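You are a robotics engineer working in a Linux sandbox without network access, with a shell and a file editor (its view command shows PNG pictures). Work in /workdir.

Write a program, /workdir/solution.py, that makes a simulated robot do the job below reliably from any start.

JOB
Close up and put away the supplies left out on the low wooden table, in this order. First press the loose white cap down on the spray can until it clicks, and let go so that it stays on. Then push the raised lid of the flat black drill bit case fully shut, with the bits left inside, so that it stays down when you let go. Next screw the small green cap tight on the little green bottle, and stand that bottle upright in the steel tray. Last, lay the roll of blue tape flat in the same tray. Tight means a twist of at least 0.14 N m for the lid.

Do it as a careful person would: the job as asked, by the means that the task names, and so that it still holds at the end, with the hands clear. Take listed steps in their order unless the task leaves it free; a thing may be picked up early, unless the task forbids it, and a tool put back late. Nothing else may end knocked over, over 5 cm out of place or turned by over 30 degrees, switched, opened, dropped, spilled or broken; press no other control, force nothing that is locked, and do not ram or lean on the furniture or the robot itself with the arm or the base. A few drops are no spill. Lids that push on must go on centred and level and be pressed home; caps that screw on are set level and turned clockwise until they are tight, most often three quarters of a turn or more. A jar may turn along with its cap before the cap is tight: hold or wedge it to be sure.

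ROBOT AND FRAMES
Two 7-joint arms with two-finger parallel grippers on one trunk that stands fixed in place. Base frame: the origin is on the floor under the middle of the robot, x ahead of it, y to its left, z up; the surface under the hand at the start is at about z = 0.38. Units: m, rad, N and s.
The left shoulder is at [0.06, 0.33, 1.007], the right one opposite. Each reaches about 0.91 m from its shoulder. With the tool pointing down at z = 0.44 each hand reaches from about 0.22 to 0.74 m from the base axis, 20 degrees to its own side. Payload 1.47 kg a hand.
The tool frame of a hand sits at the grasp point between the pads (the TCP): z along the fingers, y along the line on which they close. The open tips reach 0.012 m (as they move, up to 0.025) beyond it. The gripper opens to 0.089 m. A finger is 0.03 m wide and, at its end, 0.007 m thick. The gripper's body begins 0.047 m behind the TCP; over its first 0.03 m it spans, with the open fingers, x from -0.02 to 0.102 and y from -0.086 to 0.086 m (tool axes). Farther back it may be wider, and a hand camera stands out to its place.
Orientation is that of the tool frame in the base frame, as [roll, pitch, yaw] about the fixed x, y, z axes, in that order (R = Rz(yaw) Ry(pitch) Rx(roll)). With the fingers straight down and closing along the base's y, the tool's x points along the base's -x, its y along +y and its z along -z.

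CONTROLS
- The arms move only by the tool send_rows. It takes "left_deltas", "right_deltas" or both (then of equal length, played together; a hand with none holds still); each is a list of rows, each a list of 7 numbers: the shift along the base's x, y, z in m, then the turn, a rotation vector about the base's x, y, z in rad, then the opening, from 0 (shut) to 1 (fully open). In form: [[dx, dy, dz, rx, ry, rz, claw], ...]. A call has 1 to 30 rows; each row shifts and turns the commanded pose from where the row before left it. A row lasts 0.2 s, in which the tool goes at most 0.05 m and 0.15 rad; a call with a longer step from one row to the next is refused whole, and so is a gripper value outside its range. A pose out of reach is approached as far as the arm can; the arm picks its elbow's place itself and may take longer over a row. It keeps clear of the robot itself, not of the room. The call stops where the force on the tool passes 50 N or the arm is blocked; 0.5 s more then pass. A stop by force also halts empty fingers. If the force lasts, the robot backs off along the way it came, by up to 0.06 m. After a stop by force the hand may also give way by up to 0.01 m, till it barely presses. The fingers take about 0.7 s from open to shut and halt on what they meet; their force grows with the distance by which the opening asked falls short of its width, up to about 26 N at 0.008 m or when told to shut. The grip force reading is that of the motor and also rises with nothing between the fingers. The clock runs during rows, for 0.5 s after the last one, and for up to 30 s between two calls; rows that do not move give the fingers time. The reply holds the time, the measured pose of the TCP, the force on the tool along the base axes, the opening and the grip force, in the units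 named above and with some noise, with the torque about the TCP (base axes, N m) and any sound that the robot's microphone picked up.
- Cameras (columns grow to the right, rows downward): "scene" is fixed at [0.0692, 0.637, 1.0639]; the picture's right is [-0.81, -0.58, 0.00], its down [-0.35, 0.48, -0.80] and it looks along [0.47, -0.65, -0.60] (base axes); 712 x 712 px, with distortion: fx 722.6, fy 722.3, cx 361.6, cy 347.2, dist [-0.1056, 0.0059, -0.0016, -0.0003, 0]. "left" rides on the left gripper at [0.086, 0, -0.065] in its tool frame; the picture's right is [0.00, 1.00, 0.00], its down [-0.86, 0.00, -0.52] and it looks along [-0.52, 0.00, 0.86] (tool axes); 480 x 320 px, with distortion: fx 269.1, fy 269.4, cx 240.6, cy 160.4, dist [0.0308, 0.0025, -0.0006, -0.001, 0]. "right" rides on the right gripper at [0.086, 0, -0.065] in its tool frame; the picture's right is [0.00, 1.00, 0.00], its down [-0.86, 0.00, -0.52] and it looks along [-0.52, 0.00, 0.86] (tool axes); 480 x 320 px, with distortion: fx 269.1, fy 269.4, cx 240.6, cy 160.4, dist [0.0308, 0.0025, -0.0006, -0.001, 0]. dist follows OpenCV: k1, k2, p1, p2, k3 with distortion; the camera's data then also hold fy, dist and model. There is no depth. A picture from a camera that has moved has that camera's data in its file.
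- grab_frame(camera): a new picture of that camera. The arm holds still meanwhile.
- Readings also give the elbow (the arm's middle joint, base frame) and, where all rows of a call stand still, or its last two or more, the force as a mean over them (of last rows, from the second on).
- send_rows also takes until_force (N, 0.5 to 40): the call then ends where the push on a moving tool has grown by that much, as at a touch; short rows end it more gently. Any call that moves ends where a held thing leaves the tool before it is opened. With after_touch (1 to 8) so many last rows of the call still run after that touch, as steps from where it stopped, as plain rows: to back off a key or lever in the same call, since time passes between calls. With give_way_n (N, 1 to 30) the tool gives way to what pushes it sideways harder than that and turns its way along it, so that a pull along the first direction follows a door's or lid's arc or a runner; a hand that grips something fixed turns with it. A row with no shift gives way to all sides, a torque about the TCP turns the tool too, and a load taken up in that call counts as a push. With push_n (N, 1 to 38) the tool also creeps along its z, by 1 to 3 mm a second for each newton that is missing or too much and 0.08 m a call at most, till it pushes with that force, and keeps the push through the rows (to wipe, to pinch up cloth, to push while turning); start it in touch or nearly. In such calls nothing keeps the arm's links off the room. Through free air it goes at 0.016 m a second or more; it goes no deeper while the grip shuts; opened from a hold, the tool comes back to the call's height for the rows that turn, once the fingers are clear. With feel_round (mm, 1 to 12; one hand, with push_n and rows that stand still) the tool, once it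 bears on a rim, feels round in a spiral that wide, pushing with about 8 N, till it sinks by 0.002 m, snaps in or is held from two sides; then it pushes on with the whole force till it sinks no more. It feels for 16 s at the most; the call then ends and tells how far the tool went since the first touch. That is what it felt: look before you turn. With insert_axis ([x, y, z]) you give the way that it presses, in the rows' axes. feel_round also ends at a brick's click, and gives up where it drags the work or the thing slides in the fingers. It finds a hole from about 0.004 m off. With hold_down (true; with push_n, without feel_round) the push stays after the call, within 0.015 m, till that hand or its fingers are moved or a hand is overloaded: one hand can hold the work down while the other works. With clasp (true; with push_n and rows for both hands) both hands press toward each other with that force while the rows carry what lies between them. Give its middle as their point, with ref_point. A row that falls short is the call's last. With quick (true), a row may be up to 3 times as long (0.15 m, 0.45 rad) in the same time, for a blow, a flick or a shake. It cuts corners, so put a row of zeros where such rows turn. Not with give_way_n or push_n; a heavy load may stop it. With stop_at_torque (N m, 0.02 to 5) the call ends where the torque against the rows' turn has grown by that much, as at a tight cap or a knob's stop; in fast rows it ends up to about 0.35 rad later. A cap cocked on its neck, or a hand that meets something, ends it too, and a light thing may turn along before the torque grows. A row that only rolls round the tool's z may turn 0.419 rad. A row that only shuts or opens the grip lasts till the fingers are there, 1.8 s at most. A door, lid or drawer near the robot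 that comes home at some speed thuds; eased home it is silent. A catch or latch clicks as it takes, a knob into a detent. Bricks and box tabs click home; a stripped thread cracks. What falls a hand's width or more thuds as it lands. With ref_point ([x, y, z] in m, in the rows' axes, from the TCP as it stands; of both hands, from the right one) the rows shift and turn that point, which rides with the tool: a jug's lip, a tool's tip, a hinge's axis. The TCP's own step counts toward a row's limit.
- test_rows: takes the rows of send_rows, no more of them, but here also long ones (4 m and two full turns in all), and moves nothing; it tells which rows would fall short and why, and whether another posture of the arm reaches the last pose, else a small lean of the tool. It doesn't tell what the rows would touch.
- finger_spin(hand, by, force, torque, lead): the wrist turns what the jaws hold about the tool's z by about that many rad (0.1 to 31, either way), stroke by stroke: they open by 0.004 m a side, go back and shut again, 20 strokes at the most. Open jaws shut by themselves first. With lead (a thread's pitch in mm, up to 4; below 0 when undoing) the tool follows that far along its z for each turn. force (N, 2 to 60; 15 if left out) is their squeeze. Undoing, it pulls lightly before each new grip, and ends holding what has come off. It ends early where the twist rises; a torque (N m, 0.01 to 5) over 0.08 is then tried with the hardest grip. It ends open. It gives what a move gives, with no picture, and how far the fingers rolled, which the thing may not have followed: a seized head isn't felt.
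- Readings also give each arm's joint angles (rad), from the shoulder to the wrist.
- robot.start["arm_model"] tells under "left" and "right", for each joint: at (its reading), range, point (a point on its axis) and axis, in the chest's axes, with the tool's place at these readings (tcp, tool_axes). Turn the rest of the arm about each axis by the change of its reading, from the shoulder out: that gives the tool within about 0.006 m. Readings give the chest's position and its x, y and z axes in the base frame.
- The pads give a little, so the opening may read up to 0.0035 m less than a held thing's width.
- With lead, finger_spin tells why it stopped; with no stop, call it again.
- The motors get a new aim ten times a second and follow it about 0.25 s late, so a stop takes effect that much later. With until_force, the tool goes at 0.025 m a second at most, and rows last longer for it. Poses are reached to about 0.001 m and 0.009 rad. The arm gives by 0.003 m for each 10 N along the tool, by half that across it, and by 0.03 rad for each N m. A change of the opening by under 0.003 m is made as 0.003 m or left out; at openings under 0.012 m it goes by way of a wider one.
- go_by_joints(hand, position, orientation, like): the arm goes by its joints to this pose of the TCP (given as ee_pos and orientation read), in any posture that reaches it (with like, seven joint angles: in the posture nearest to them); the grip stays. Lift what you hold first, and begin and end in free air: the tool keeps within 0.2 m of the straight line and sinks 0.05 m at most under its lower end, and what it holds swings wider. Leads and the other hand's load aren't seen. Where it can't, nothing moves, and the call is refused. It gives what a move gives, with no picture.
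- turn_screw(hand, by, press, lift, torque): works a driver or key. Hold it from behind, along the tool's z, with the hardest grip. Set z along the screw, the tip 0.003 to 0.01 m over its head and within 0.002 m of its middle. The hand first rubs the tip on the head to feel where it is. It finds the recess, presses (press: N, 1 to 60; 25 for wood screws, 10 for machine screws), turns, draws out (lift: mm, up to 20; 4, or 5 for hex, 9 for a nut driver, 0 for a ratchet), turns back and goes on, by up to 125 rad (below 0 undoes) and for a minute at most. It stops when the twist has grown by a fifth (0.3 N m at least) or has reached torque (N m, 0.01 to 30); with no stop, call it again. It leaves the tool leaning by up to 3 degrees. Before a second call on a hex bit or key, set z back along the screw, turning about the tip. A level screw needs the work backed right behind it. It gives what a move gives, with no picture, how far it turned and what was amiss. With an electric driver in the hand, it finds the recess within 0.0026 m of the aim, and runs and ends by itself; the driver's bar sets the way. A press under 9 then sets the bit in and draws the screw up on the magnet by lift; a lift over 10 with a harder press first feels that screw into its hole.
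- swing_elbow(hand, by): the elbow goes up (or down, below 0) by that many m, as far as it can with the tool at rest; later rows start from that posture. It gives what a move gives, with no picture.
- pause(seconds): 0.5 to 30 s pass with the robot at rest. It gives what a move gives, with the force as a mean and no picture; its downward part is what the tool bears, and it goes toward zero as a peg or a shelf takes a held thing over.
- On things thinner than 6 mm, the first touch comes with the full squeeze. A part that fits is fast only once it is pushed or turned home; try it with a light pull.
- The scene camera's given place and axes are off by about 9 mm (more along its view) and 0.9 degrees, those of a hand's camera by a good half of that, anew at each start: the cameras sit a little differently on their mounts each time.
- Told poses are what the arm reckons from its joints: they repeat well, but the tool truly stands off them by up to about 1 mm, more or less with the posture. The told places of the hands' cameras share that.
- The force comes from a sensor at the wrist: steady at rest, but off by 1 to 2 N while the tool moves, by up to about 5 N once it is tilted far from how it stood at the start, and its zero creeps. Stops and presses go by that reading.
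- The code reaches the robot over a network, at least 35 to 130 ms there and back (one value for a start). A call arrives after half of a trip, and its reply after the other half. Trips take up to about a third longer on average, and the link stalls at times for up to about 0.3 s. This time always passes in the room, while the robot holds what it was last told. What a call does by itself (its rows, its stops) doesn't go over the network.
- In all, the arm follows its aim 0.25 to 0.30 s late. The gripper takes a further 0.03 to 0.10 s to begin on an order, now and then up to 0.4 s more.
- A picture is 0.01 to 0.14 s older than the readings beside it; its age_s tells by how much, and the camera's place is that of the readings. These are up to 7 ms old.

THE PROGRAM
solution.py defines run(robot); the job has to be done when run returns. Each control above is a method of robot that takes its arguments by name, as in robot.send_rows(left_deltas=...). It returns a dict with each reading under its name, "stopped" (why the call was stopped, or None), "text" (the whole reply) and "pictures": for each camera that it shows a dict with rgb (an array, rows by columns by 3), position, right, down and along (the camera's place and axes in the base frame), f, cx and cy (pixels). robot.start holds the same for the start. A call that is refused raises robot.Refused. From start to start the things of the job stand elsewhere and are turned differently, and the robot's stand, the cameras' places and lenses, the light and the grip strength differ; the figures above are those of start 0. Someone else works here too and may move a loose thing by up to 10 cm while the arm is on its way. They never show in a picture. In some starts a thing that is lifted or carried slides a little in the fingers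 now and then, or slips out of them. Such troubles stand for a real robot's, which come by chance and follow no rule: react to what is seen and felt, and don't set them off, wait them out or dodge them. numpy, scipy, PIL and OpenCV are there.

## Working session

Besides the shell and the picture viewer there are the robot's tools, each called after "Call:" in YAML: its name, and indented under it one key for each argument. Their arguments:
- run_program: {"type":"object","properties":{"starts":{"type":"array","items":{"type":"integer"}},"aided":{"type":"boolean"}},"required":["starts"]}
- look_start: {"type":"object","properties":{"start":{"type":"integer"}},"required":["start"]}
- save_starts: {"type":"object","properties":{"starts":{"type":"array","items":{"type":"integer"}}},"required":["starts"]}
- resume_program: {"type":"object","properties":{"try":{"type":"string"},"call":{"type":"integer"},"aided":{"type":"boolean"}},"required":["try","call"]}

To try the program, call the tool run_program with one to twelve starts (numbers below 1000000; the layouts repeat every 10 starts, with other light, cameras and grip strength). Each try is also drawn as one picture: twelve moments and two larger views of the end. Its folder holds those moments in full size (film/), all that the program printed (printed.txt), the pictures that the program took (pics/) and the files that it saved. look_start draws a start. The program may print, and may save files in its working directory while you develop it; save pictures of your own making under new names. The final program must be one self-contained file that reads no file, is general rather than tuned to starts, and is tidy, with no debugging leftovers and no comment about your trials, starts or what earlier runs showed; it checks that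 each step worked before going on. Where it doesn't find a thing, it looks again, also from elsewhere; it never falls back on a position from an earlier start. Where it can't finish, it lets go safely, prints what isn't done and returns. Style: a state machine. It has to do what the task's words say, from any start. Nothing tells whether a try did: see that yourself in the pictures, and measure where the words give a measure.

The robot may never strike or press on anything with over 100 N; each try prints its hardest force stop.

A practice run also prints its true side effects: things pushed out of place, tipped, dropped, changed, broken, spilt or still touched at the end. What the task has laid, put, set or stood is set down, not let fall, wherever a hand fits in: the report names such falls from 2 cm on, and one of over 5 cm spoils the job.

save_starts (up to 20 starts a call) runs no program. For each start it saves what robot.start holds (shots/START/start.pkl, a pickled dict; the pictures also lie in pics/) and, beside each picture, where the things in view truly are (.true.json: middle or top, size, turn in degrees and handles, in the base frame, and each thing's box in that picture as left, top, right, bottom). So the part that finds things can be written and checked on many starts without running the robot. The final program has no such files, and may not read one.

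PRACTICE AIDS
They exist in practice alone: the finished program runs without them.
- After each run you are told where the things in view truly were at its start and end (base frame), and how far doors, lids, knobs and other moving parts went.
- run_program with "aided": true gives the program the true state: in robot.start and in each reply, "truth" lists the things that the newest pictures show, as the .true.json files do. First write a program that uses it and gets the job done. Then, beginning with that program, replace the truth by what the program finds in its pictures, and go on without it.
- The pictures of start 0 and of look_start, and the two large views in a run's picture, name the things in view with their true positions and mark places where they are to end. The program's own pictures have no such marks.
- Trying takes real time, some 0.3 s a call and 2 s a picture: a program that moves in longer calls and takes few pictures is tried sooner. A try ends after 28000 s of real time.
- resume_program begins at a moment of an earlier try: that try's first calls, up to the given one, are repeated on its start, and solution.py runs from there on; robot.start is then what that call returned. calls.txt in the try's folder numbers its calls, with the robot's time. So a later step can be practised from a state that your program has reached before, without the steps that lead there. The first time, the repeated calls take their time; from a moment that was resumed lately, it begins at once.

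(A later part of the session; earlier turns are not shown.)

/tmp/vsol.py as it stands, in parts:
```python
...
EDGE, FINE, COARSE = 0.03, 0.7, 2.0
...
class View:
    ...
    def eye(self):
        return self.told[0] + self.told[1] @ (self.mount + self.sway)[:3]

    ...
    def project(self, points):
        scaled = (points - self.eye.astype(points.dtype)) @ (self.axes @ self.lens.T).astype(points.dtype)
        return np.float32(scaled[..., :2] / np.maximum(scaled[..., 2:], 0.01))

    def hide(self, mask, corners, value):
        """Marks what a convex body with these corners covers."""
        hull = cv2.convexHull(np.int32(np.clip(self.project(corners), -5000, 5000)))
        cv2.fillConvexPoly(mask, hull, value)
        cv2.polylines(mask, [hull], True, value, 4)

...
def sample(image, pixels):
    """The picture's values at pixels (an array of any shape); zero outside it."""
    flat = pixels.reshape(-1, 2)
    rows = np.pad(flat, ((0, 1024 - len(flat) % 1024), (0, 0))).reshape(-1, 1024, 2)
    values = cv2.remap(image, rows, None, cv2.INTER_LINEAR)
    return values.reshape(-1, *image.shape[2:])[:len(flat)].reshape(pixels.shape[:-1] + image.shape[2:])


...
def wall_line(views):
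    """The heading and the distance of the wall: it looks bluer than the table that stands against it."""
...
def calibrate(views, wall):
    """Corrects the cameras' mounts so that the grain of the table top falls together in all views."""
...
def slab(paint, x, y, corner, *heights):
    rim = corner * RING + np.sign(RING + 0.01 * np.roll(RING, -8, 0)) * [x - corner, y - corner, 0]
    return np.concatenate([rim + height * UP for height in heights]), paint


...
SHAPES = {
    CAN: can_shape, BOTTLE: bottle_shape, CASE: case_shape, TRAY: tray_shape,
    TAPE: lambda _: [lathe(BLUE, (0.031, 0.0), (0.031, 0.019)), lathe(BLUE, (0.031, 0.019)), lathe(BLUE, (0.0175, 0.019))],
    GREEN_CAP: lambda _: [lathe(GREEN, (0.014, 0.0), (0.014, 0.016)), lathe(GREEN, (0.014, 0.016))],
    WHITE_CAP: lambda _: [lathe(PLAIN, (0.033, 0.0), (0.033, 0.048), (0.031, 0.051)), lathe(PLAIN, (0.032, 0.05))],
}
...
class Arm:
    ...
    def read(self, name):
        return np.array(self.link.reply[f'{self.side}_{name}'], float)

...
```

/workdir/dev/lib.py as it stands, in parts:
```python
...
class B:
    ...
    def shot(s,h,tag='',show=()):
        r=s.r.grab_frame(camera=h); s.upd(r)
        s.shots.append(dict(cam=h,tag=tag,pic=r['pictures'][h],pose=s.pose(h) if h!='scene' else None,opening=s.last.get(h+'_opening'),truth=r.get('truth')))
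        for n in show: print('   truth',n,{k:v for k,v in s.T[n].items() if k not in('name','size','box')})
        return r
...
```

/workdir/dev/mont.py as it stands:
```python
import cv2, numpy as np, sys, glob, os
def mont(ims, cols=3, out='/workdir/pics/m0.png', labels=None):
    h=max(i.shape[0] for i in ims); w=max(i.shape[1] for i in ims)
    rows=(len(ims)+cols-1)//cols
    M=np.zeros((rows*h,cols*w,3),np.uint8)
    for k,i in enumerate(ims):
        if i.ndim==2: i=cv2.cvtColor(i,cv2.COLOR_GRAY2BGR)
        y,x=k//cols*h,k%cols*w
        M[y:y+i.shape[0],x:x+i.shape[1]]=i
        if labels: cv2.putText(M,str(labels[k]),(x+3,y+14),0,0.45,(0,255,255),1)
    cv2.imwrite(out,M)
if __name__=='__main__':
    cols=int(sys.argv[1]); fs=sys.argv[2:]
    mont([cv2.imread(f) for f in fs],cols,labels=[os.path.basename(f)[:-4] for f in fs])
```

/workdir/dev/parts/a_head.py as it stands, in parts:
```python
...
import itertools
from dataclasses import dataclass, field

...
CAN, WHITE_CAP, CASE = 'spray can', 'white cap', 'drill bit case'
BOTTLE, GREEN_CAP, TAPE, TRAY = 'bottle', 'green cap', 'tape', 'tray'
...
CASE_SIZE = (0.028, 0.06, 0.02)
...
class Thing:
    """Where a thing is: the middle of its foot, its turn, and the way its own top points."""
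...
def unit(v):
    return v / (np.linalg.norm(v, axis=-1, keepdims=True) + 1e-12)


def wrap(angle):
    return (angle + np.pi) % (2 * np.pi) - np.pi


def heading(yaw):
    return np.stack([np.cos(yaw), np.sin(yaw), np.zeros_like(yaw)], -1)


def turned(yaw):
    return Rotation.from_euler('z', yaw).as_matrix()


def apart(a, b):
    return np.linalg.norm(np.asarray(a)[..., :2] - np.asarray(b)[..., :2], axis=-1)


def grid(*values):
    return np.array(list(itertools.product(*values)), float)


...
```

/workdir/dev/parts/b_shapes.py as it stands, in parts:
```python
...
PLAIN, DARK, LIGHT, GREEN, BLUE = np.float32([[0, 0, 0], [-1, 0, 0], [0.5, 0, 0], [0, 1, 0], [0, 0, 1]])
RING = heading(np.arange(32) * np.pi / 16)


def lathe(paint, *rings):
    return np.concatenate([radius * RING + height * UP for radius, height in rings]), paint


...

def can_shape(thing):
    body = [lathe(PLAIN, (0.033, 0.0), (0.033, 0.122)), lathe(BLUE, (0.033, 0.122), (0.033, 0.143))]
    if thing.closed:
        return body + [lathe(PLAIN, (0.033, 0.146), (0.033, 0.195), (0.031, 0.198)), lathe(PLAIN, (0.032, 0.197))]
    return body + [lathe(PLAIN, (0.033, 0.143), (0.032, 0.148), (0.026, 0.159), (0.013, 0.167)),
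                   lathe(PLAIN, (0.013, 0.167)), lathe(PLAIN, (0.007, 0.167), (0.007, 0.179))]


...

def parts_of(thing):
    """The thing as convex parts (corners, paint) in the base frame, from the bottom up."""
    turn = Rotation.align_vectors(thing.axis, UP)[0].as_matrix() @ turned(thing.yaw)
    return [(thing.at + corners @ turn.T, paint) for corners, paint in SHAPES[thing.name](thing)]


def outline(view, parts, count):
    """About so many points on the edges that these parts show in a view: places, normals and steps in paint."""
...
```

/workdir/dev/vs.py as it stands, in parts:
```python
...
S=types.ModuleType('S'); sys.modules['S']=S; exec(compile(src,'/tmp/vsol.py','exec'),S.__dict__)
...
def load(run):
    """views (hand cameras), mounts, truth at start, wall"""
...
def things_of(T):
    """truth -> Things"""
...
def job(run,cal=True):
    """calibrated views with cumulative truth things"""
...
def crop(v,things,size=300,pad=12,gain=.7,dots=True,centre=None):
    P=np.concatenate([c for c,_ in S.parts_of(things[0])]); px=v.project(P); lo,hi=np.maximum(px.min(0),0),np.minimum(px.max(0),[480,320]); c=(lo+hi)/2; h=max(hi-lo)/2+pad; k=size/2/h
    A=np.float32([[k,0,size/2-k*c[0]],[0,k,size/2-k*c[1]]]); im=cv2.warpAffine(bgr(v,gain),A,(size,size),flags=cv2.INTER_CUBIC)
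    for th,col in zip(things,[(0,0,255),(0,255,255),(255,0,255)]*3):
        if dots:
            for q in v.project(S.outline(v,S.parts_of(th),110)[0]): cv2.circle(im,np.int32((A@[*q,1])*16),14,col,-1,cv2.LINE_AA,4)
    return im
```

View /workdir/pics/m0.png

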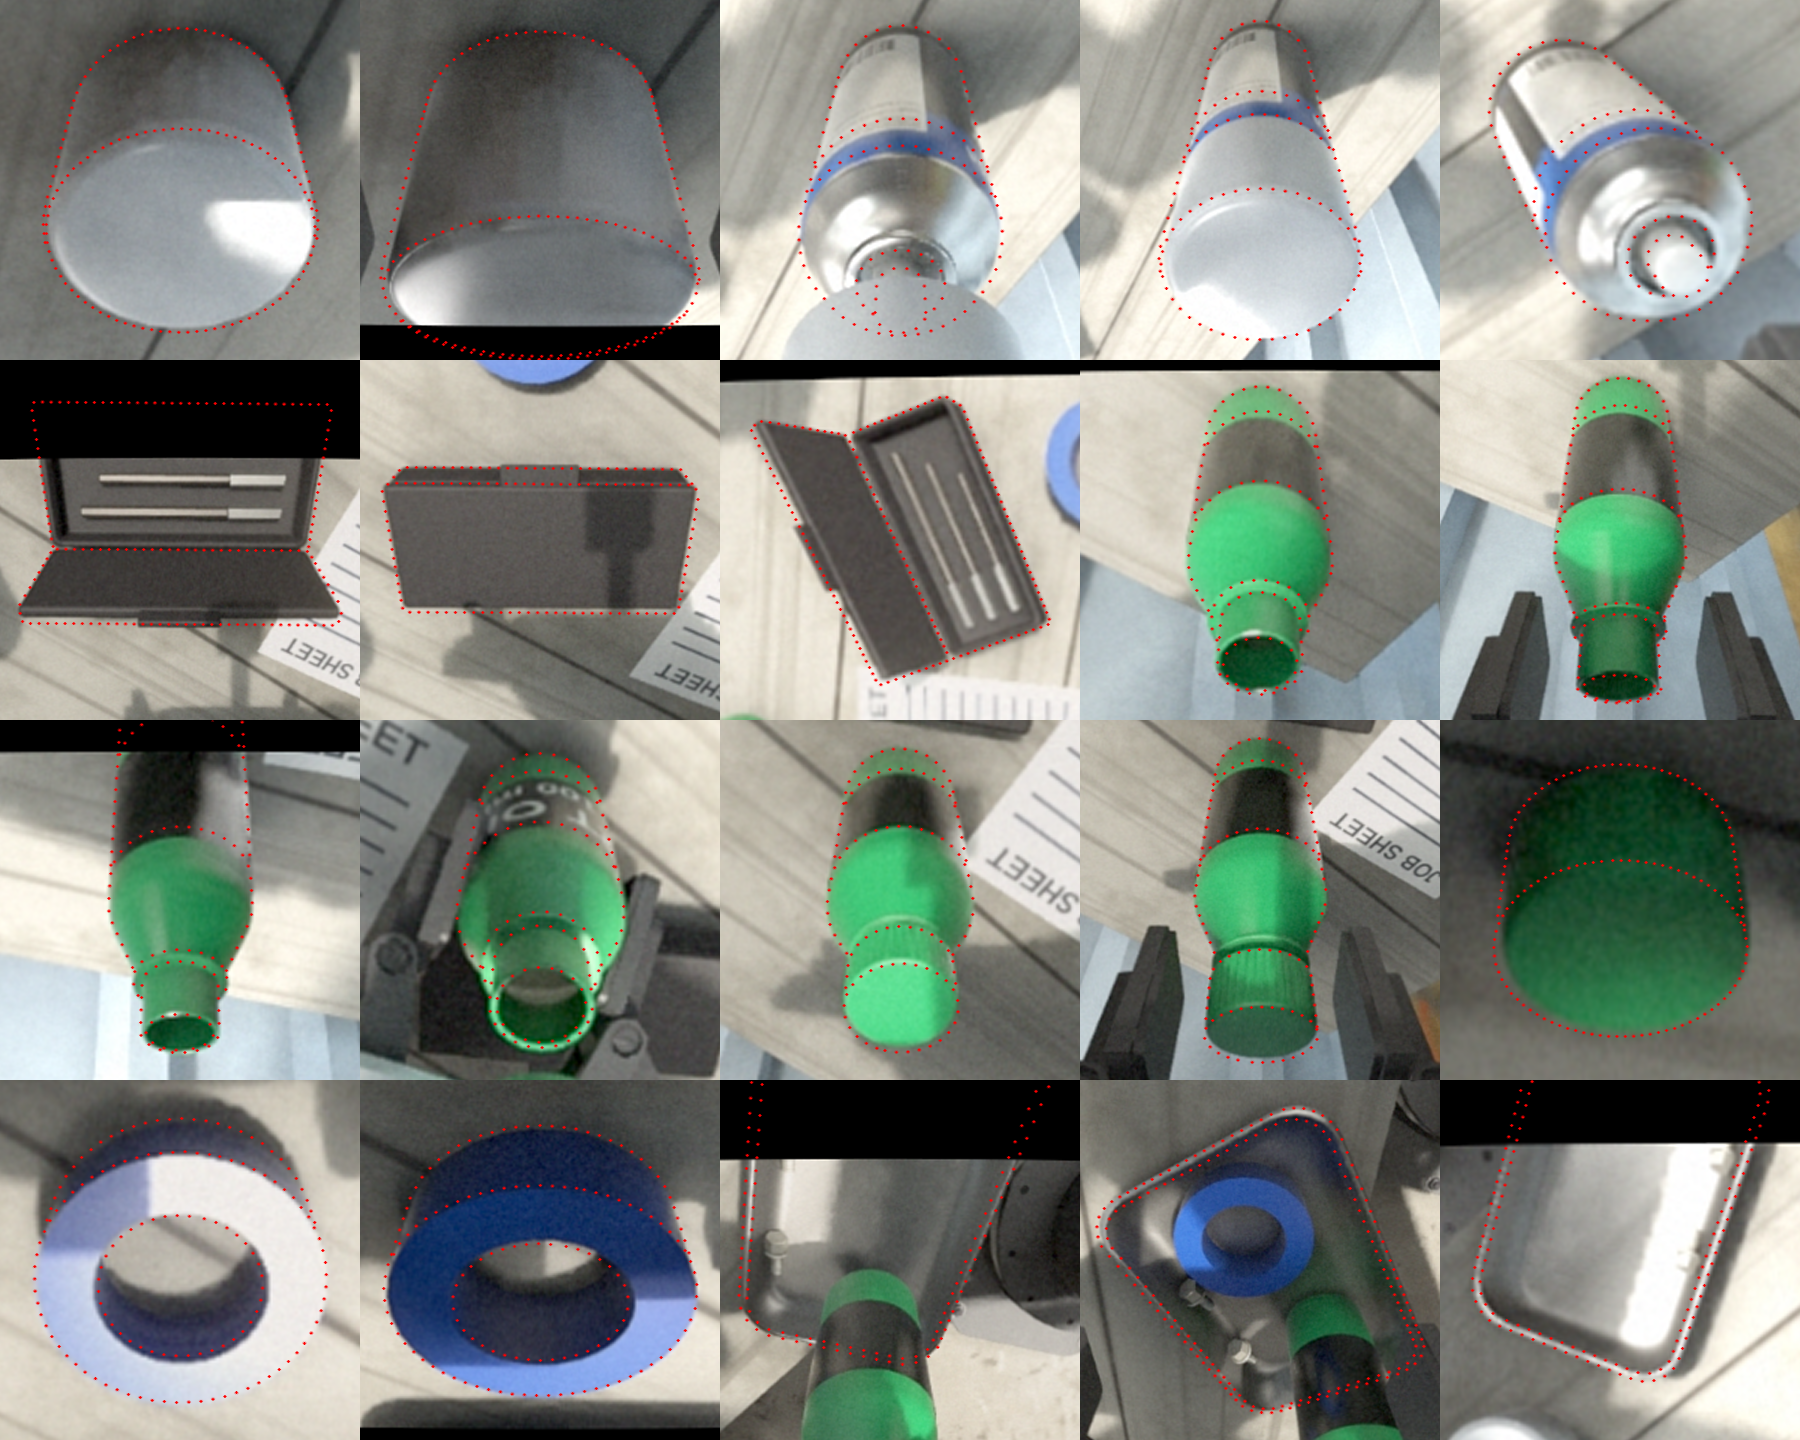

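```bash
cd /workdir/dev && cat >> parts/b_shapes.py <<'E'


class Matcher:
    """Fits the shape of one thing to the edges in some views, leaving out what other things hide."""

    def __init__(self, views, others):
        self.views, self.depths = views, []
        parts = sorted((corners for other in others for corners, _ in parts_of(other)), key=lambda c: c[:, 2].max())
        for view in views:
            depth = np.full_like(view.clear, CEILING)
            for corners in parts:
                view.hide(depth, corners, CEILING - corners[:, 2].max() - 0.01)
            self.depths.append(depth * view.clear)

    def scores(self, thing, shifts, blur, count):
        """How well the thing fits (at most 1) when shifted by each of these."""
        parts, shifts = parts_of(thing), np.float32(shifts)[:, None]
        fit, most = np.zeros(len(shifts)), np.full(len(shifts), 0.2 * count * np.sqrt(len(self.views)))
        for view, depth in zip(self.views, self.depths):
            points, normals, steps = outline(view, parts, count)
            pixels = view.project(points + shifts)
            shown = sample(depth, pixels) + points[:, 2] > CEILING
            if shown.any():
                x, y = normals.T
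                edges = sample(view.edges[blur], pixels)
                fits = edges[..., 0] * (x * x - y * y) + edges[..., 1] * 2 * x * y
                painted, weights = steps.any(1), np.linalg.norm(steps, axis=1)
                inner, outer = (sample(view.tints, pixels[:, painted] + side * (1 + blur) * normals[painted]) for side in (-1, 1))
                fits[:, painted] += weights[painted] * np.tanh(np.einsum('spc,pc->sp', inner - outer, unit(steps[painted])) / 0.4)
                fit += np.sum(fits * shown, 1)
                most += shown @ (1 + weights)
        return fit / most

    def guesses(self, variants, places, step, count):
        """The best few of these variants of a thing, each at its own one of these places."""
        rows, tiles = [], np.floor(places[:, :2] / (24 * step)) @ [1, 1000]
        for variant, tile in itertools.product(range(len(variants)), np.unique(tiles)):
            near = places[tiles == tile]
            scores = self.scores(replace(variants[variant], at=near.mean(0)), near - near.mean(0), COARSE, 40)
            rows.append(np.column_stack([scores, near, np.full(len(near), variant)]))
        rows, found = np.concatenate(rows), []
        while len(rows) and len(found) < count:
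            best = rows[rows[:, 0].argmax()]
            found.append(replace(variants[int(best[4])], at=best[1:4]))
            rows = rows[(apart(rows[:, 1:], best[1:]) > 1.5 * step) | (np.abs(rows[:, 4] - best[4]) > 1)]
        return found

    def refined(self, thing, freedom, blurs=(3.0, 2.0, 1.5, 1.0, 0.8, 0.8)):
        """Draws the thing onto the nearest edges. Each row of `freedom` is a likely shift and turn of it."""
        done, offsets = np.zeros(len(freedom)), np.arange(-9, 9.1, 0.5, dtype=np.float32)
        for blur in blurs:
            parts, square, pull = parts_of(thing), np.eye(len(freedom)), -done
            for view, depth in zip(self.views, self.depths):
                points, normals, steps = outline(view, parts, 160)
                pixels = view.project(points)
                line = pixels[:, None] + offsets[:, None] * normals[:, None]
                tints = sample(view.tints, line)
                fall = tints[:, :-2] - tints[:, 2:]
                size = np.linalg.norm(fall, axis=-1)
                peaks = (size >= np.roll(size, 1, 1)) & (size > np.roll(size, -1, 1))
                peaks &= sample(depth, line[:, 1:-1]) + points[:, 2:] > CEILING
                agrees = np.einsum('ptc,pc->pt', unit(fall), steps)
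                likely = peaks * size ** 2 / (size ** 2 + 4 * EDGE ** 2) * np.exp(agrees - offsets[1:-1] ** 2 / (2 * blur ** 2))
                likely /= likely.sum(1, keepdims=True) + 0.1
                moves = 0.01 * (freedom[:, None, :3] + np.cross(freedom[:, None, 3:], points - thing.at))
                slopes = np.sum((view.project(points + moves) - view.project(np.float64(points))) * normals, -1) / 0.01
                square = square + 0.2 * (slopes * likely.sum(1)) @ slopes.T
                pull = pull + 0.2 * slopes @ (likely @ offsets[1:-1])
            change = 1.3 * np.linalg.solve(square, pull)
            done, (shift, turn) = done + change, np.split(change @ freedom, 2)
            thing = replace(thing, at=thing.at + shift, yaw=thing.yaw + turn[2], axis=Rotation.from_rotvec(turn).apply(thing.axis))
        return thing

    def score(self, thing):
        return self.scores(thing, np.zeros((1, 3)), FINE, 160)[0]
E
python3 - <<'E'
p='/workdir/dev/parts/a_head.py'; s=open(p).read()
s=s.replace("from dataclasses import dataclass, field","from dataclasses import dataclass, field, replace")
open(p,'w').write(s)
p='/workdir/dev/parts/b_shapes.py'; s=open(p).read()
s=s.replace("RING = heading(np.arange(32) * np.pi / 16)\n","RING = heading(np.arange(32) * np.pi / 16)\nCEILING = 2.0\n")
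open(p,'w').write(s)
E
cat > v3.py <<'E'
from vs import *
from dataclasses import replace
import multiprocessing as mp
cv2.setNumThreads(1)
FREE=np.diag([.01,.01,0,0,0,.1])[[0,1,5]]
def one(r):
    V,M,T,wall=load(r); S.print=lambda *a:None
    t=time.time(); w=S.wall_line(V[:4]); S.calibrate(V,w); w=S.wall_line(V); TH=things_of(T); out='%s cal %.0fs wall %.3f %.3f|'%(r[9:],time.time()-t,w[0],w[1]-wall[1]); found=[]
    for n in (S.CAN,S.BOTTLE,S.CASE,S.TRAY,S.TAPE,S.GREEN_CAP,S.WHITE_CAP):
        t=time.time(); m=S.Matcher(V,[f for f in found if f.name!=S.TRAY]); step=0.006 if n not in(S.CASE,S.TRAY) else .008
        pl=S.grid(np.arange(.2,.8,step),np.arange(-.62,.62,step),[S.TABLE]); d=w[1]-pl@S.heading(np.array(w[0])); pl=pl[(d>0.01)&(d<S.TABLE_DEPTH)]
        var=[S.Thing(n,np.zeros(3))]
        if n==S.TRAY: var=[S.Thing(n,np.zeros(3),y) for y in np.arange(0,np.pi,np.pi/20)]
        if n==S.CASE: var=[S.Thing(n,np.zeros(3),y,lid=1.75) for y in np.arange(0,2*np.pi,np.pi/12)]
        G=[m.refined(g,FREE if len(var)>1 else FREE[:2]) for g in m.guesses(var,pl,step,6)]; sc=np.array([m.score(g) for g in G]); b=G[sc.argmax()]; found.append(b)
        far=[s for s,g in zip(sc,G) if S.apart(g.at,b.at)>.005]
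        e=(b.at-TH[n].at)*1000
        out+=' %s %.2f/%.2f #%d (%.1f %.1f%s) %.0fs|'%(n[:3],sc.max(),max(far,default=0),np.argmax(sc>sc.max()-.03),e[0],e[1],' %.2f'%(S.wrap(2*(b.yaw-TH[n].yaw))/2 if n==S.TRAY else S.wrap(b.yaw-TH[n].yaw)) if len(var)>1 else '',time.time()-t)
    return out
with mp.Pool(2) as P:
    for o in P.imap(one,[f'022_start{k}' for k in range(int(sys.argv[1]),int(sys.argv[2]))]): print(o,flush=True)
E
OMP_NUM_THREADS=1 python3 v3.py 0 4 2>&1 | tail -20
```

```text
0 cal 7s wall -0.570 0.002| spr 0.46/0.28 #0 (0.4 -1.6) 1s| bot 0.57/0.27 #0 (1.5 0.4) 1s| dri 0.72/0.47 #0 (1.1 1.7 -0.02) 8s| tra 0.59/0.39 #0 (0.6 0.6 0.01) 8s| tap 0.84/0.26 #0 (1.0 0.5) 1s| gre 0.78/0.18 #0 (0.4 0.7) 1s| whi 0.76/0.30 #0 (0.0 0.8) 1s|
1 cal 6s wall -0.580 -0.004| spr 0.47/0.19 #0 (-1.2 1.7) 1s| bot 0.69/0.23 #0 (-0.3 0.5) 1s| dri 0.72/0.40 #0 (1.0 1.7 -0.01) 8s| tra 0.61/0.36 #0 (0.4 1.8 0.00) 8s| tap 0.85/0.31 #0 (0.4 0.8) 1s| gre 0.79/0.06 #0 (-0.0 0.3) 1s| whi 0.68/0.26 #0 (-0.5 2.6) 1s|
2 cal 6s wall -0.570 0.002| spr 0.47/0.28 #0 (-0.9 -1.6) 1s| bot 0.66/0.15 #0 (0.8 -1.2) 1s| dri 0.76/0.41 #0 (0.6 -0.6 -0.01) 9s| tra 0.60/0.39 #0 (0.1 -0.7 -0.00) 8s| tap 0.87/0.27 #0 (0.4 -0.6) 1s| gre 0.79/0.17 #0 (0.4 -0.9) 1s| whi 0.68/0.29 #0 (-0.3 -0.6) 1s|
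3 cal 7s wall -0.560 0.008| spr 0.46/0.34 #0 (-1.3 -3.4) 1s| bot 0.68/0.26 #0 (3.4 1.0) 1s| dri 0.74/0.44 #0 (1.8 0.8 -0.02) 8s| tra 0.58/0.39 #0 (0.7 -0.4 0.01) 7s| tap 0.88/0.27 #0 (0.7 0.1) 1s| gre 0.79/0.12 #0 (1.5 0.6) 1s| whi 0.61/0.34 #0 (0.6 -0.7) 1s|
```

```bash
cd /workdir/dev && OMP_NUM_THREADS=1 python3 v3.py 4 12 2>&1 | tail -20; python3 - <<'E'
from vs import *
ims=[]
for r in ('011_start1','011_start4','011_start6','011_start8'):
    V,M,T,wall=job(r); th=things_of(T)[S.CAN]
    def good(v):
        px=v.project(np.array([th.at+[0,0,.18],th.at+[0,0,.12]])); return S.sample(v.clear,px).min()>.9
    c=sorted([v for v in V if good(v)],key=lambda v:np.linalg.norm(v.eye-th.at-[0,0,.15]))[:2]
    ims+=[crop(v,[th],420) for v in c]
mont(ims,4)
E
```

```text
4 cal 7s wall -0.580 0.002| spr 0.47/0.20 #0 (0.2 -1.6) 1s| bot 0.67/0.26 #0 (1.0 -1.1) 1s| dri 0.73/0.42 #0 (0.6 -0.4 -0.02) 8s| tra 0.63/0.41 #0 (-0.1 0.0 0.00) 8s| tap 0.88/0.33 #0 (0.3 -0.2) 1s| gre 0.79/0.07 #0 (1.1 -0.8) 1s| whi 0.62/0.38 #0 (-1.0 0.3) 1s|
5 cal 7s wall -0.580 0.002| spr 0.47/0.21 #0 (1.1 -0.9) 1s| bot 0.68/0.15 #0 (1.6 0.4) 1s| dri 0.77/0.44 #0 (0.2 -0.5 -0.01) 8s| tra 0.63/0.40 #0 (-0.8 -0.5 0.01) 8s| tap 0.89/0.34 #0 (-0.4 -0.1) 1s| gre 0.79/0.10 #0 (0.1 0.5) 1s| whi 0.69/0.29 #0 (-1.3 -1.2) 1s|
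6 cal 7s wall -0.570 -0.001| spr 0.53/0.25 #0 (-0.2 -0.3) 1s| bot 0.68/0.36 #0 (-1.1 -0.2) 1s| dri 0.73/0.38 #0 (-0.9 -0.4 -0.00) 8s| tra 0.71/0.45 #0 (0.2 -0.3 0.00) 8s| tap 0.86/0.57 #0 (-0.6 -0.3) 1s| gre 0.79/0.12 #0 (-1.7 -1.3) 1s| whi 0.66/0.34 #0 (0.1 0.3) 1s|
7 cal 6s wall -0.570 0.005| spr 0.44/0.28 #0 (1.8 -0.6) 1s| bot 0.63/0.35 #0 (-1.3 -0.0) 1s| dri 0.72/0.41 #0 (0.7 0.1 -0.01) 8s| tra 0.61/0.36 #0 (0.4 -1.1 0.01) 8s| tap 0.88/0.38 #0 (0.0 -1.2) 1s| gre 0.79/0.16 #0 (-0.6 -1.1) 1s| whi 0.63/0.31 #0 (1.3 -0.7) 1s|
8 cal 6s wall -0.580 0.000| spr 0.45/0.36 #0 (2.4 0.8) 1s| bot 0.68/0.23 #0 (2.1 -0.8) 1s| dri 0.77/0.44 #0 (0.5 0.1 0.00) 8s| tra 0.60/0.39 #0 (0.4 0.0 0.00) 8s| tap 0.86/0.26 #0 (0.2 0.0) 1s| gre 0.79/0.16 #0 (-0.2 -0.1) 1s| whi 0.62/0.41 #0 (0.3 0.7) 1s|
9 cal 6s wall -0.560 0.005| spr 0.44/0.18 #0 (2.2 -0.4) 1s| bot 0.67/0.13 #0 (0.2 0.3) 1s| dri 0.74/0.48 #0 (0.2 0.1 -0.01) 8s| tra 0.65/0.38 #0 (0.4 -0.5 0.00) 8s| tap 0.87/0.32 #0 (0.2 -0.6) 1s| gre 0.79/0.19 #0 (-0.4 -0.6) 1s| whi 0.56/0.36 #0 (0.6 -0.3) 1s|
10 cal 7s wall -0.560 0.005| spr 0.43/0.26 #0 (2.9 -2.8) 1s| bot 0.66/0.34 #0 (-1.1 1.2) 1s| dri 0.72/0.43 #0 (0.1 0.5 -0.01) 8s| tra 0.63/0.38 #0 (0.5 -1.1 0.01) 8s| tap 0.86/0.35 #0 (-0.5 -0.7) 1s| gre 0.79/0.22 #0 (-1.6 0.1) 1s| whi 0.64/0.41 #0 (1.3 -0.8) 1s|
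11 cal 7s wall -0.570 0.002| spr 0.50/0.22 #0 (0.3 0.5) 1s| bot 0.71/0.13 #0 (0.3 0.4) 1s| dri 0.75/0.42 #0 (0.6 0.5 -0.01) 8s| tra 0.68/0.45 #0 (1.0 0.4 0.01) 9s| tap 0.88/0.57 #0 (0.5 -0.2) 1s| gre 0.77/0.20 #0 (0.0 -0.2) 1s| whi 0.68/0.35 #0 (0.7 0.9) 1s|
```

View /workdir/pics/m0.png

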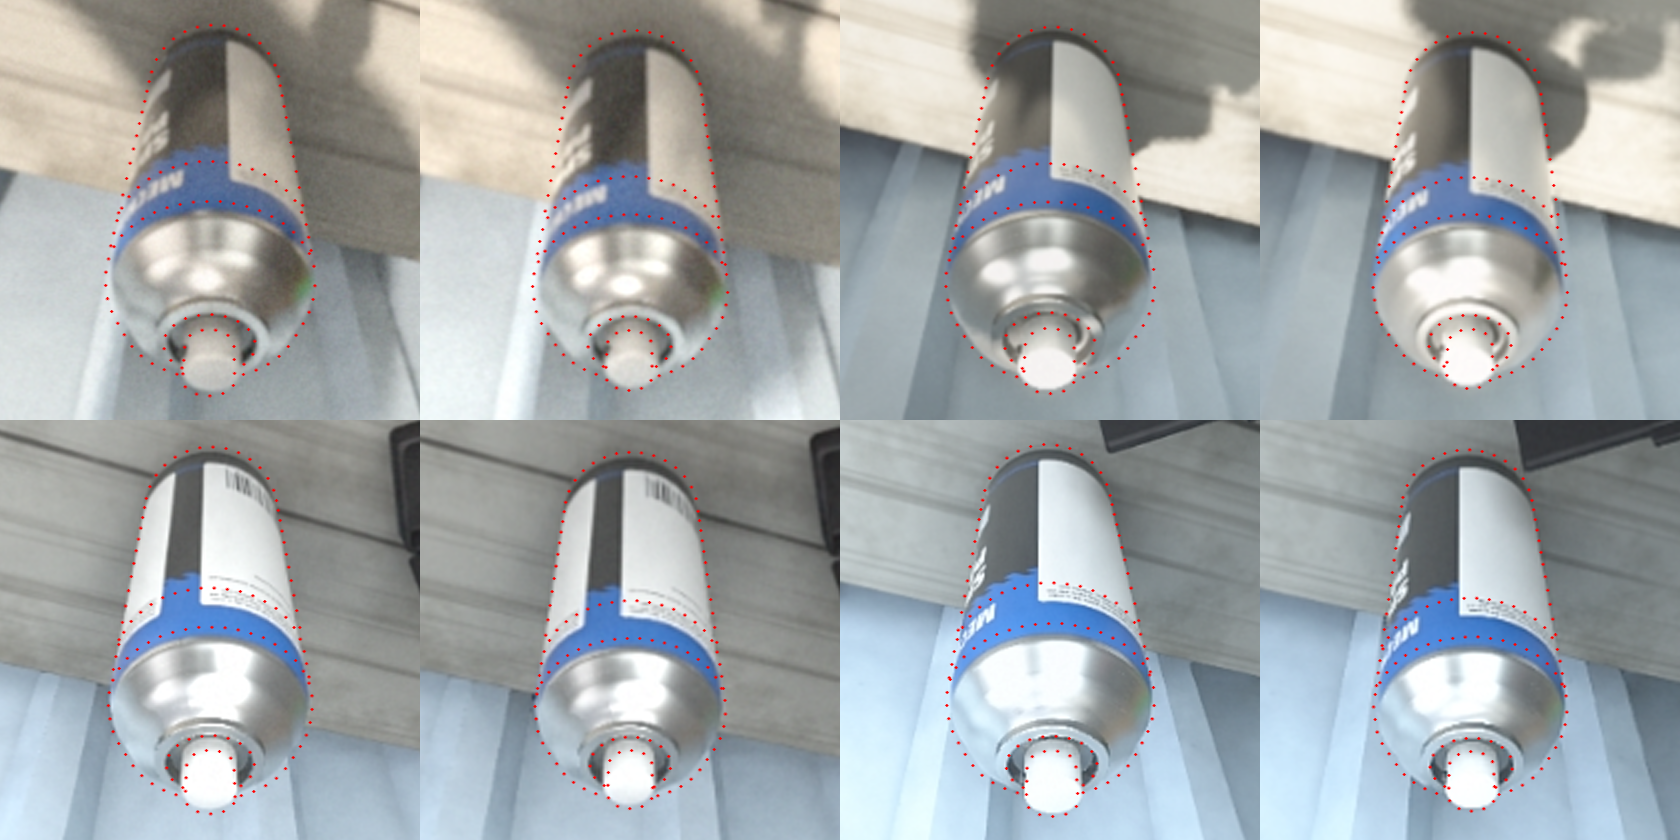

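```bash
cd /workdir/dev && cat >> vs.py <<'E'
JOBS=[f'021_start{k}' for k in (20,21,26,27,28,29)]+[f'020_start{k}' for k in (25,)]+[f'018_start{k}' for k in (22,23,24)]+[f'015_start{k}' for k in (0,1,2,3,4,6,7,8,9)]+['014_start5']
def others(v,n): return [t for k,t in v.things.items() if k not in(n,S.TRAY)]
E
cat > v4.py <<'E'
from vs import *
import multiprocessing as mp
cv2.setNumThreads(1)
from dataclasses import replace
def pre(r): job(r); return 0
with mp.Pool(2) as P: P.map(pre,JOBS+[f'011_start{k}' for k in range(12)])
L=S.lathe; PL,D,G,B,LI=S.PLAIN,S.DARK,S.GREEN,S.BLUE,S.LIGHT
def case(p,t):
    x,y=p['x'],p['y']; h=np.array([p['hx'],0,p['hz']]); lid=S.slab(D,x,y,.002,p['z'],p['top'])[0]
    return [S.slab(D,x,y,.002,0,p['z']),(h+S.Rotation.from_euler('y',t.lid).apply(lid-h),D)]
MOD={
 'can':(S.CAN,False,dict(r=.033,b0=.13,b1=.147,rd=.016,hd=.164,ri=.013,hi=.167,rn=.007,hn=.179,h0=.167),lambda p,t:[L(PL,(p['r'],0),(p['r'],p['b0'])),L(B,(p['r'],p['b0']),(p['r'],p['b1'])),L(PL,(p['r'],p['b1']),(p['rd'],p['hd'])),L(PL,(p['rd'],p['hd'])),L(PL,(p['ri'],p['hi'])),L(PL,(p['rn'],p['h0']),(p['rn'],p['hn']))]),
 'canc':(S.CAN,True,dict(r=.033,b0=.13,b1=.147,rc=.033,rt=.032,ht=.197,r2=.031,h2=.198),lambda p,t:[L(PL,(p['r'],0),(p['r'],p['b0'])),L(B,(p['r'],p['b0']),(p['r'],p['b1'])),L(PL,(p['rc'],p['b1']),(p['rt'],p['ht'])),L(PL,(p['r2'],p['h2']))]),
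 'wcap':(S.WHITE_CAP,False,dict(r=.033,rt=.032,ht=.049,r2=.031,h2=.05),lambda p,t:[L(PL,(p['r'],0),(p['rt'],p['ht'])),L(PL,(p['r2'],p['h2']))]),
 'bot':(S.BOTTLE,False,dict(r0=.021,r=.022,l0=.025,l1=.074,s=.085,rs=.012,hs=.11,rc=.0135,hc=.111,rn=.011,hn=.128,rm=.0095),lambda p,t:[L(G,(p['r0'],0),(p['r'],p['l0'])),L(D/2,(p['r'],p['l0']),(p['r'],p['l1'])),L(G,(p['r'],p['l1']),(p['r'],p['s']),(p['rs'],p['hs'])),L(G,(p['rc'],p['hc'])),L(G,(p['rn'],p['hc']),(p['rn'],p['hn'])),L(G+D,(p['rm'],p['hn']))]),
 'botc':(S.BOTTLE,True,dict(r0=.021,r=.022,l0=.025,l1=.074,s=.085,rs=.012,hs=.11,rc=.014,hc=.116,hn=.132,rt=.0135),lambda p,t:[L(G,(p['r0'],0),(p['r'],p['l0'])),L(D/2,(p['r'],p['l0']),(p['r'],p['l1'])),L(G,(p['r'],p['l1']),(p['r'],p['s']),(p['rs'],p['hs'])),L(G,(p['rc'],p['hc']),(p['rt'],p['hn'])),L(G,(p['rt'],p['hn']))]),
 'gcap':(S.GREEN_CAP,False,dict(r=.014,rt=.0135,h=.016),lambda p,t:[L(G,(p['r'],0),(p['rt'],p['h'])),L(G,(p['rt'],p['h']))]),
 'tape':(S.TAPE,False,dict(r=.031,ri=.0175,h=.019),lambda p,t:[L(B,(p['r'],0),(p['r'],p['h'])),L(B,(p['r'],p['h'])),L(B,(p['ri'],p['h']))]),
 'case':(S.CASE,None,dict(x=.028,y=.06,z=.02,top=.026,hx=.028,hz=.02),case),
 'tray':(S.TRAY,False,dict(x=.08,y=.055,c=.02,z=.025,w=.004),lambda p,t:[S.slab(LI,p['x'],p['y'],p['c'],p['z']),S.slab(D/2,p['x']-p['w'],p['y']-p['w'],p['c']-p['w'],p['z'])]),
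}
ALL=[]
for r in JOBS[::2]+[f'011_start{k}' for k in range(0,12,2)]: ALL+=job(r)[0]
def fit(key):
    n,closed,p,f=MOD[key]; data=[]
    for v in ALL:
        t=v.things.get(n)
        if t is None or n not in v.truth or v.shot.get('load')==n or (closed is not None and t.closed!=closed): continue
        pts=S.outline(v,S.parts_of(t),60)[0]
        if S.sample(v.clear,v.project(pts)).mean()>.7 and np.linalg.norm(pts-v.eye,axis=1).min()<.27: data.append((S.Matcher([v],others(v,n)),t))
    data=data[::max(1,len(data)//30)]
    def sc(p):
        S.SHAPES[n]=lambda t:f(p,t); return np.mean([m.score(t) for m,t in data])
    old=S.SHAPES[n]; s0=np.mean([m.score(t) for m,t in data]); best=sc(p)
    for st in (.001,.001,.001,.0005,.0005):
        for k in p:
            for d in(st,-st):
                q={**p,k:p[k]+d}; s=sc(q)
                if s>best+.0005: best,p=s,q; break
    S.SHAPES[n]=old
    return '%s n=%d %.3f->%.3f '%(key,len(data),s0,best)+' '.join('%s=%.1f'%(k,1000*x) for k,x in p.items())
with mp.Pool(2) as P:
    for o in P.imap(fit,MOD): print(o,flush=True)
E
OMP_NUM_THREADS=1 python3 v4.py 2>&1 | tail -20
```

```text
can n=23 0.307->0.574 r=32.0 b0=133.0 b1=146.5 rd=12.5 hd=166.0 ri=13.0 hi=167.0 rn=8.0 hn=177.0 h0=167.0
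canc n=36 0.415->0.540 r=32.0 b0=133.0 b1=148.5 rc=33.0 rt=32.0 ht=196.0 r2=31.5 h2=196.0
wcap n=33 0.486->0.561 r=32.5 rt=31.5 ht=50.0 r2=31.0 h2=50.0
bot n=44 0.574->0.656 r0=21.0 r=21.0 l0=29.0 l1=76.0 s=86.0 rs=12.0 hs=109.0 rc=13.5 hc=111.5 rn=10.5 hn=128.0 rm=9.5
botc n=16 0.498->0.571 r0=21.0 r=21.0 l0=28.0 l1=75.0 s=85.0 rs=13.0 hs=111.0 rc=14.0 hc=113.0 hn=131.0 rt=13.5
gcap n=17 0.679->0.701 r=13.5 rt=13.5 h=15.5
tape n=35 0.704->0.725 r=31.0 ri=18.5 h=19.0
case n=40 0.616->0.707 x=27.0 y=59.0 z=19.5 top=25.0 hx=28.0 hz=20.0
tray n=26 0.468->0.559 x=80.5 y=55.5 c=21.5 z=23.5 w=3.0
```

```bash
cd /workdir/dev && python3 - <<'E'
p='parts/b_shapes.py'; s=open(p).read()
a=s.index("def can_shape"); b=s.index("def parts_of")
s=s[:a]+'''def white_cap_shape(_, foot=0.0):
    return [lathe(PLAIN, (0.0328, foot), (0.0317, foot + 0.0495)), lathe(PLAIN, (0.0312, foot + 0.0495))]


def green_cap_shape(_, foot=0.0):
    return [lathe(GREEN, (0.0136, foot), (0.0136, foot + 0.0155)), lathe(GREEN, (0.0136, foot + 0.0155))]


def tape_shape(_):
    return [lathe(BLUE, (0.031, 0.0), (0.031, 0.019)), lathe(BLUE, (0.031, 0.019)), lathe(BLUE, (0.0183, 0.019))]


def can_shape(can):
    body = [lathe(PLAIN, (0.032, 0.0), (0.032, 0.133)), lathe(BLUE, (0.032, 0.133), (0.032, 0.147))]
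    dome = [lathe(PLAIN, (0.032, 0.147), (0.0125, 0.166)), lathe(PLAIN, (0.013, 0.167)),
            lathe(PLAIN, (0.008, 0.167), (0.008, 0.177))]
    return body + (white_cap_shape(can, 0.147) if can.closed else dome)


def bottle_shape(bottle):
    body = [lathe(GREEN, (0.021, 0.0), (0.021, 0.0285)), lathe(DARK / 2, (0.021, 0.0285), (0.021, 0.0755)),
            lathe(GREEN, (0.021, 0.0755), (0.021, 0.086), (0.012, 0.11)), lathe(GREEN, (0.0135, 0.1115))]
    neck = [lathe(GREEN, (0.0105, 0.1115), (0.0105, 0.128)), lathe(GREEN + DARK, (0.0095, 0.128))]
    return body + (green_cap_shape(bottle, 0.1155) if bottle.closed else neck)


def case_shape(case):
    x, y, z = CASE_SIZE
    hinge = np.array([x, 0, z])
    lid, _ = slab(DARK, x - 0.001, y - 0.001, 0.002, z, z + 0.005)
    lid = hinge + Rotation.from_euler('y', case.lid).apply(lid - hinge)
    return [slab(DARK, x - 0.001, y - 0.001, 0.002, 0.0, z), (lid, DARK)]


def tray_shape(_):
    return [slab(LIGHT, 0.0805, 0.0555, 0.0215, 0.0235), slab(DARK / 2, 0.0775, 0.0525, 0.0185, 0.0235)]


SHAPES = {CAN: can_shape, BOTTLE: bottle_shape, CASE: case_shape, TRAY: tray_shape, TAPE: tape_shape,
          GREEN_CAP: green_cap_shape, WHITE_CAP: white_cap_shape}


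'''+s[b:]
open(p,'w').write(s)
E
cat > v5.py <<'E'
from vs import *
ims=[]
for k in range(12):
    V,M,T,wall=job(f'022_start{k}'); t=things_of(T)[S.TRAY]
    x,y=np.meshgrid(np.arange(-.085,.085,.0006),np.arange(-.06,.06,.0006)); P=np.float32(t.at+np.stack([x,y,0*x+.012],-1)@S.turned(t.yaw).T)
    acc=0;en=0;n=0
    for v in V:
        px=v.project(P); c=S.sample(v.clear,px); g=S.sample(v.tints,px)[...,0]; acc=acc+g*c; n=n+c
        e=np.abs(np.roll(g,3,1)-np.roll(g,-3,1)); en=en+c*np.roll(c,3,1)*np.roll(c,-3,1)*np.tanh(e/.2)
    ims+=[np.uint8(np.clip(np.exp(acc/(n+1e-6))*1.2,0,255)),np.uint8(np.clip(en/(n+1e-6)*300,0,255))]
mont(ims,6)
E
python3 v5.py
```

```text
(no output)
```

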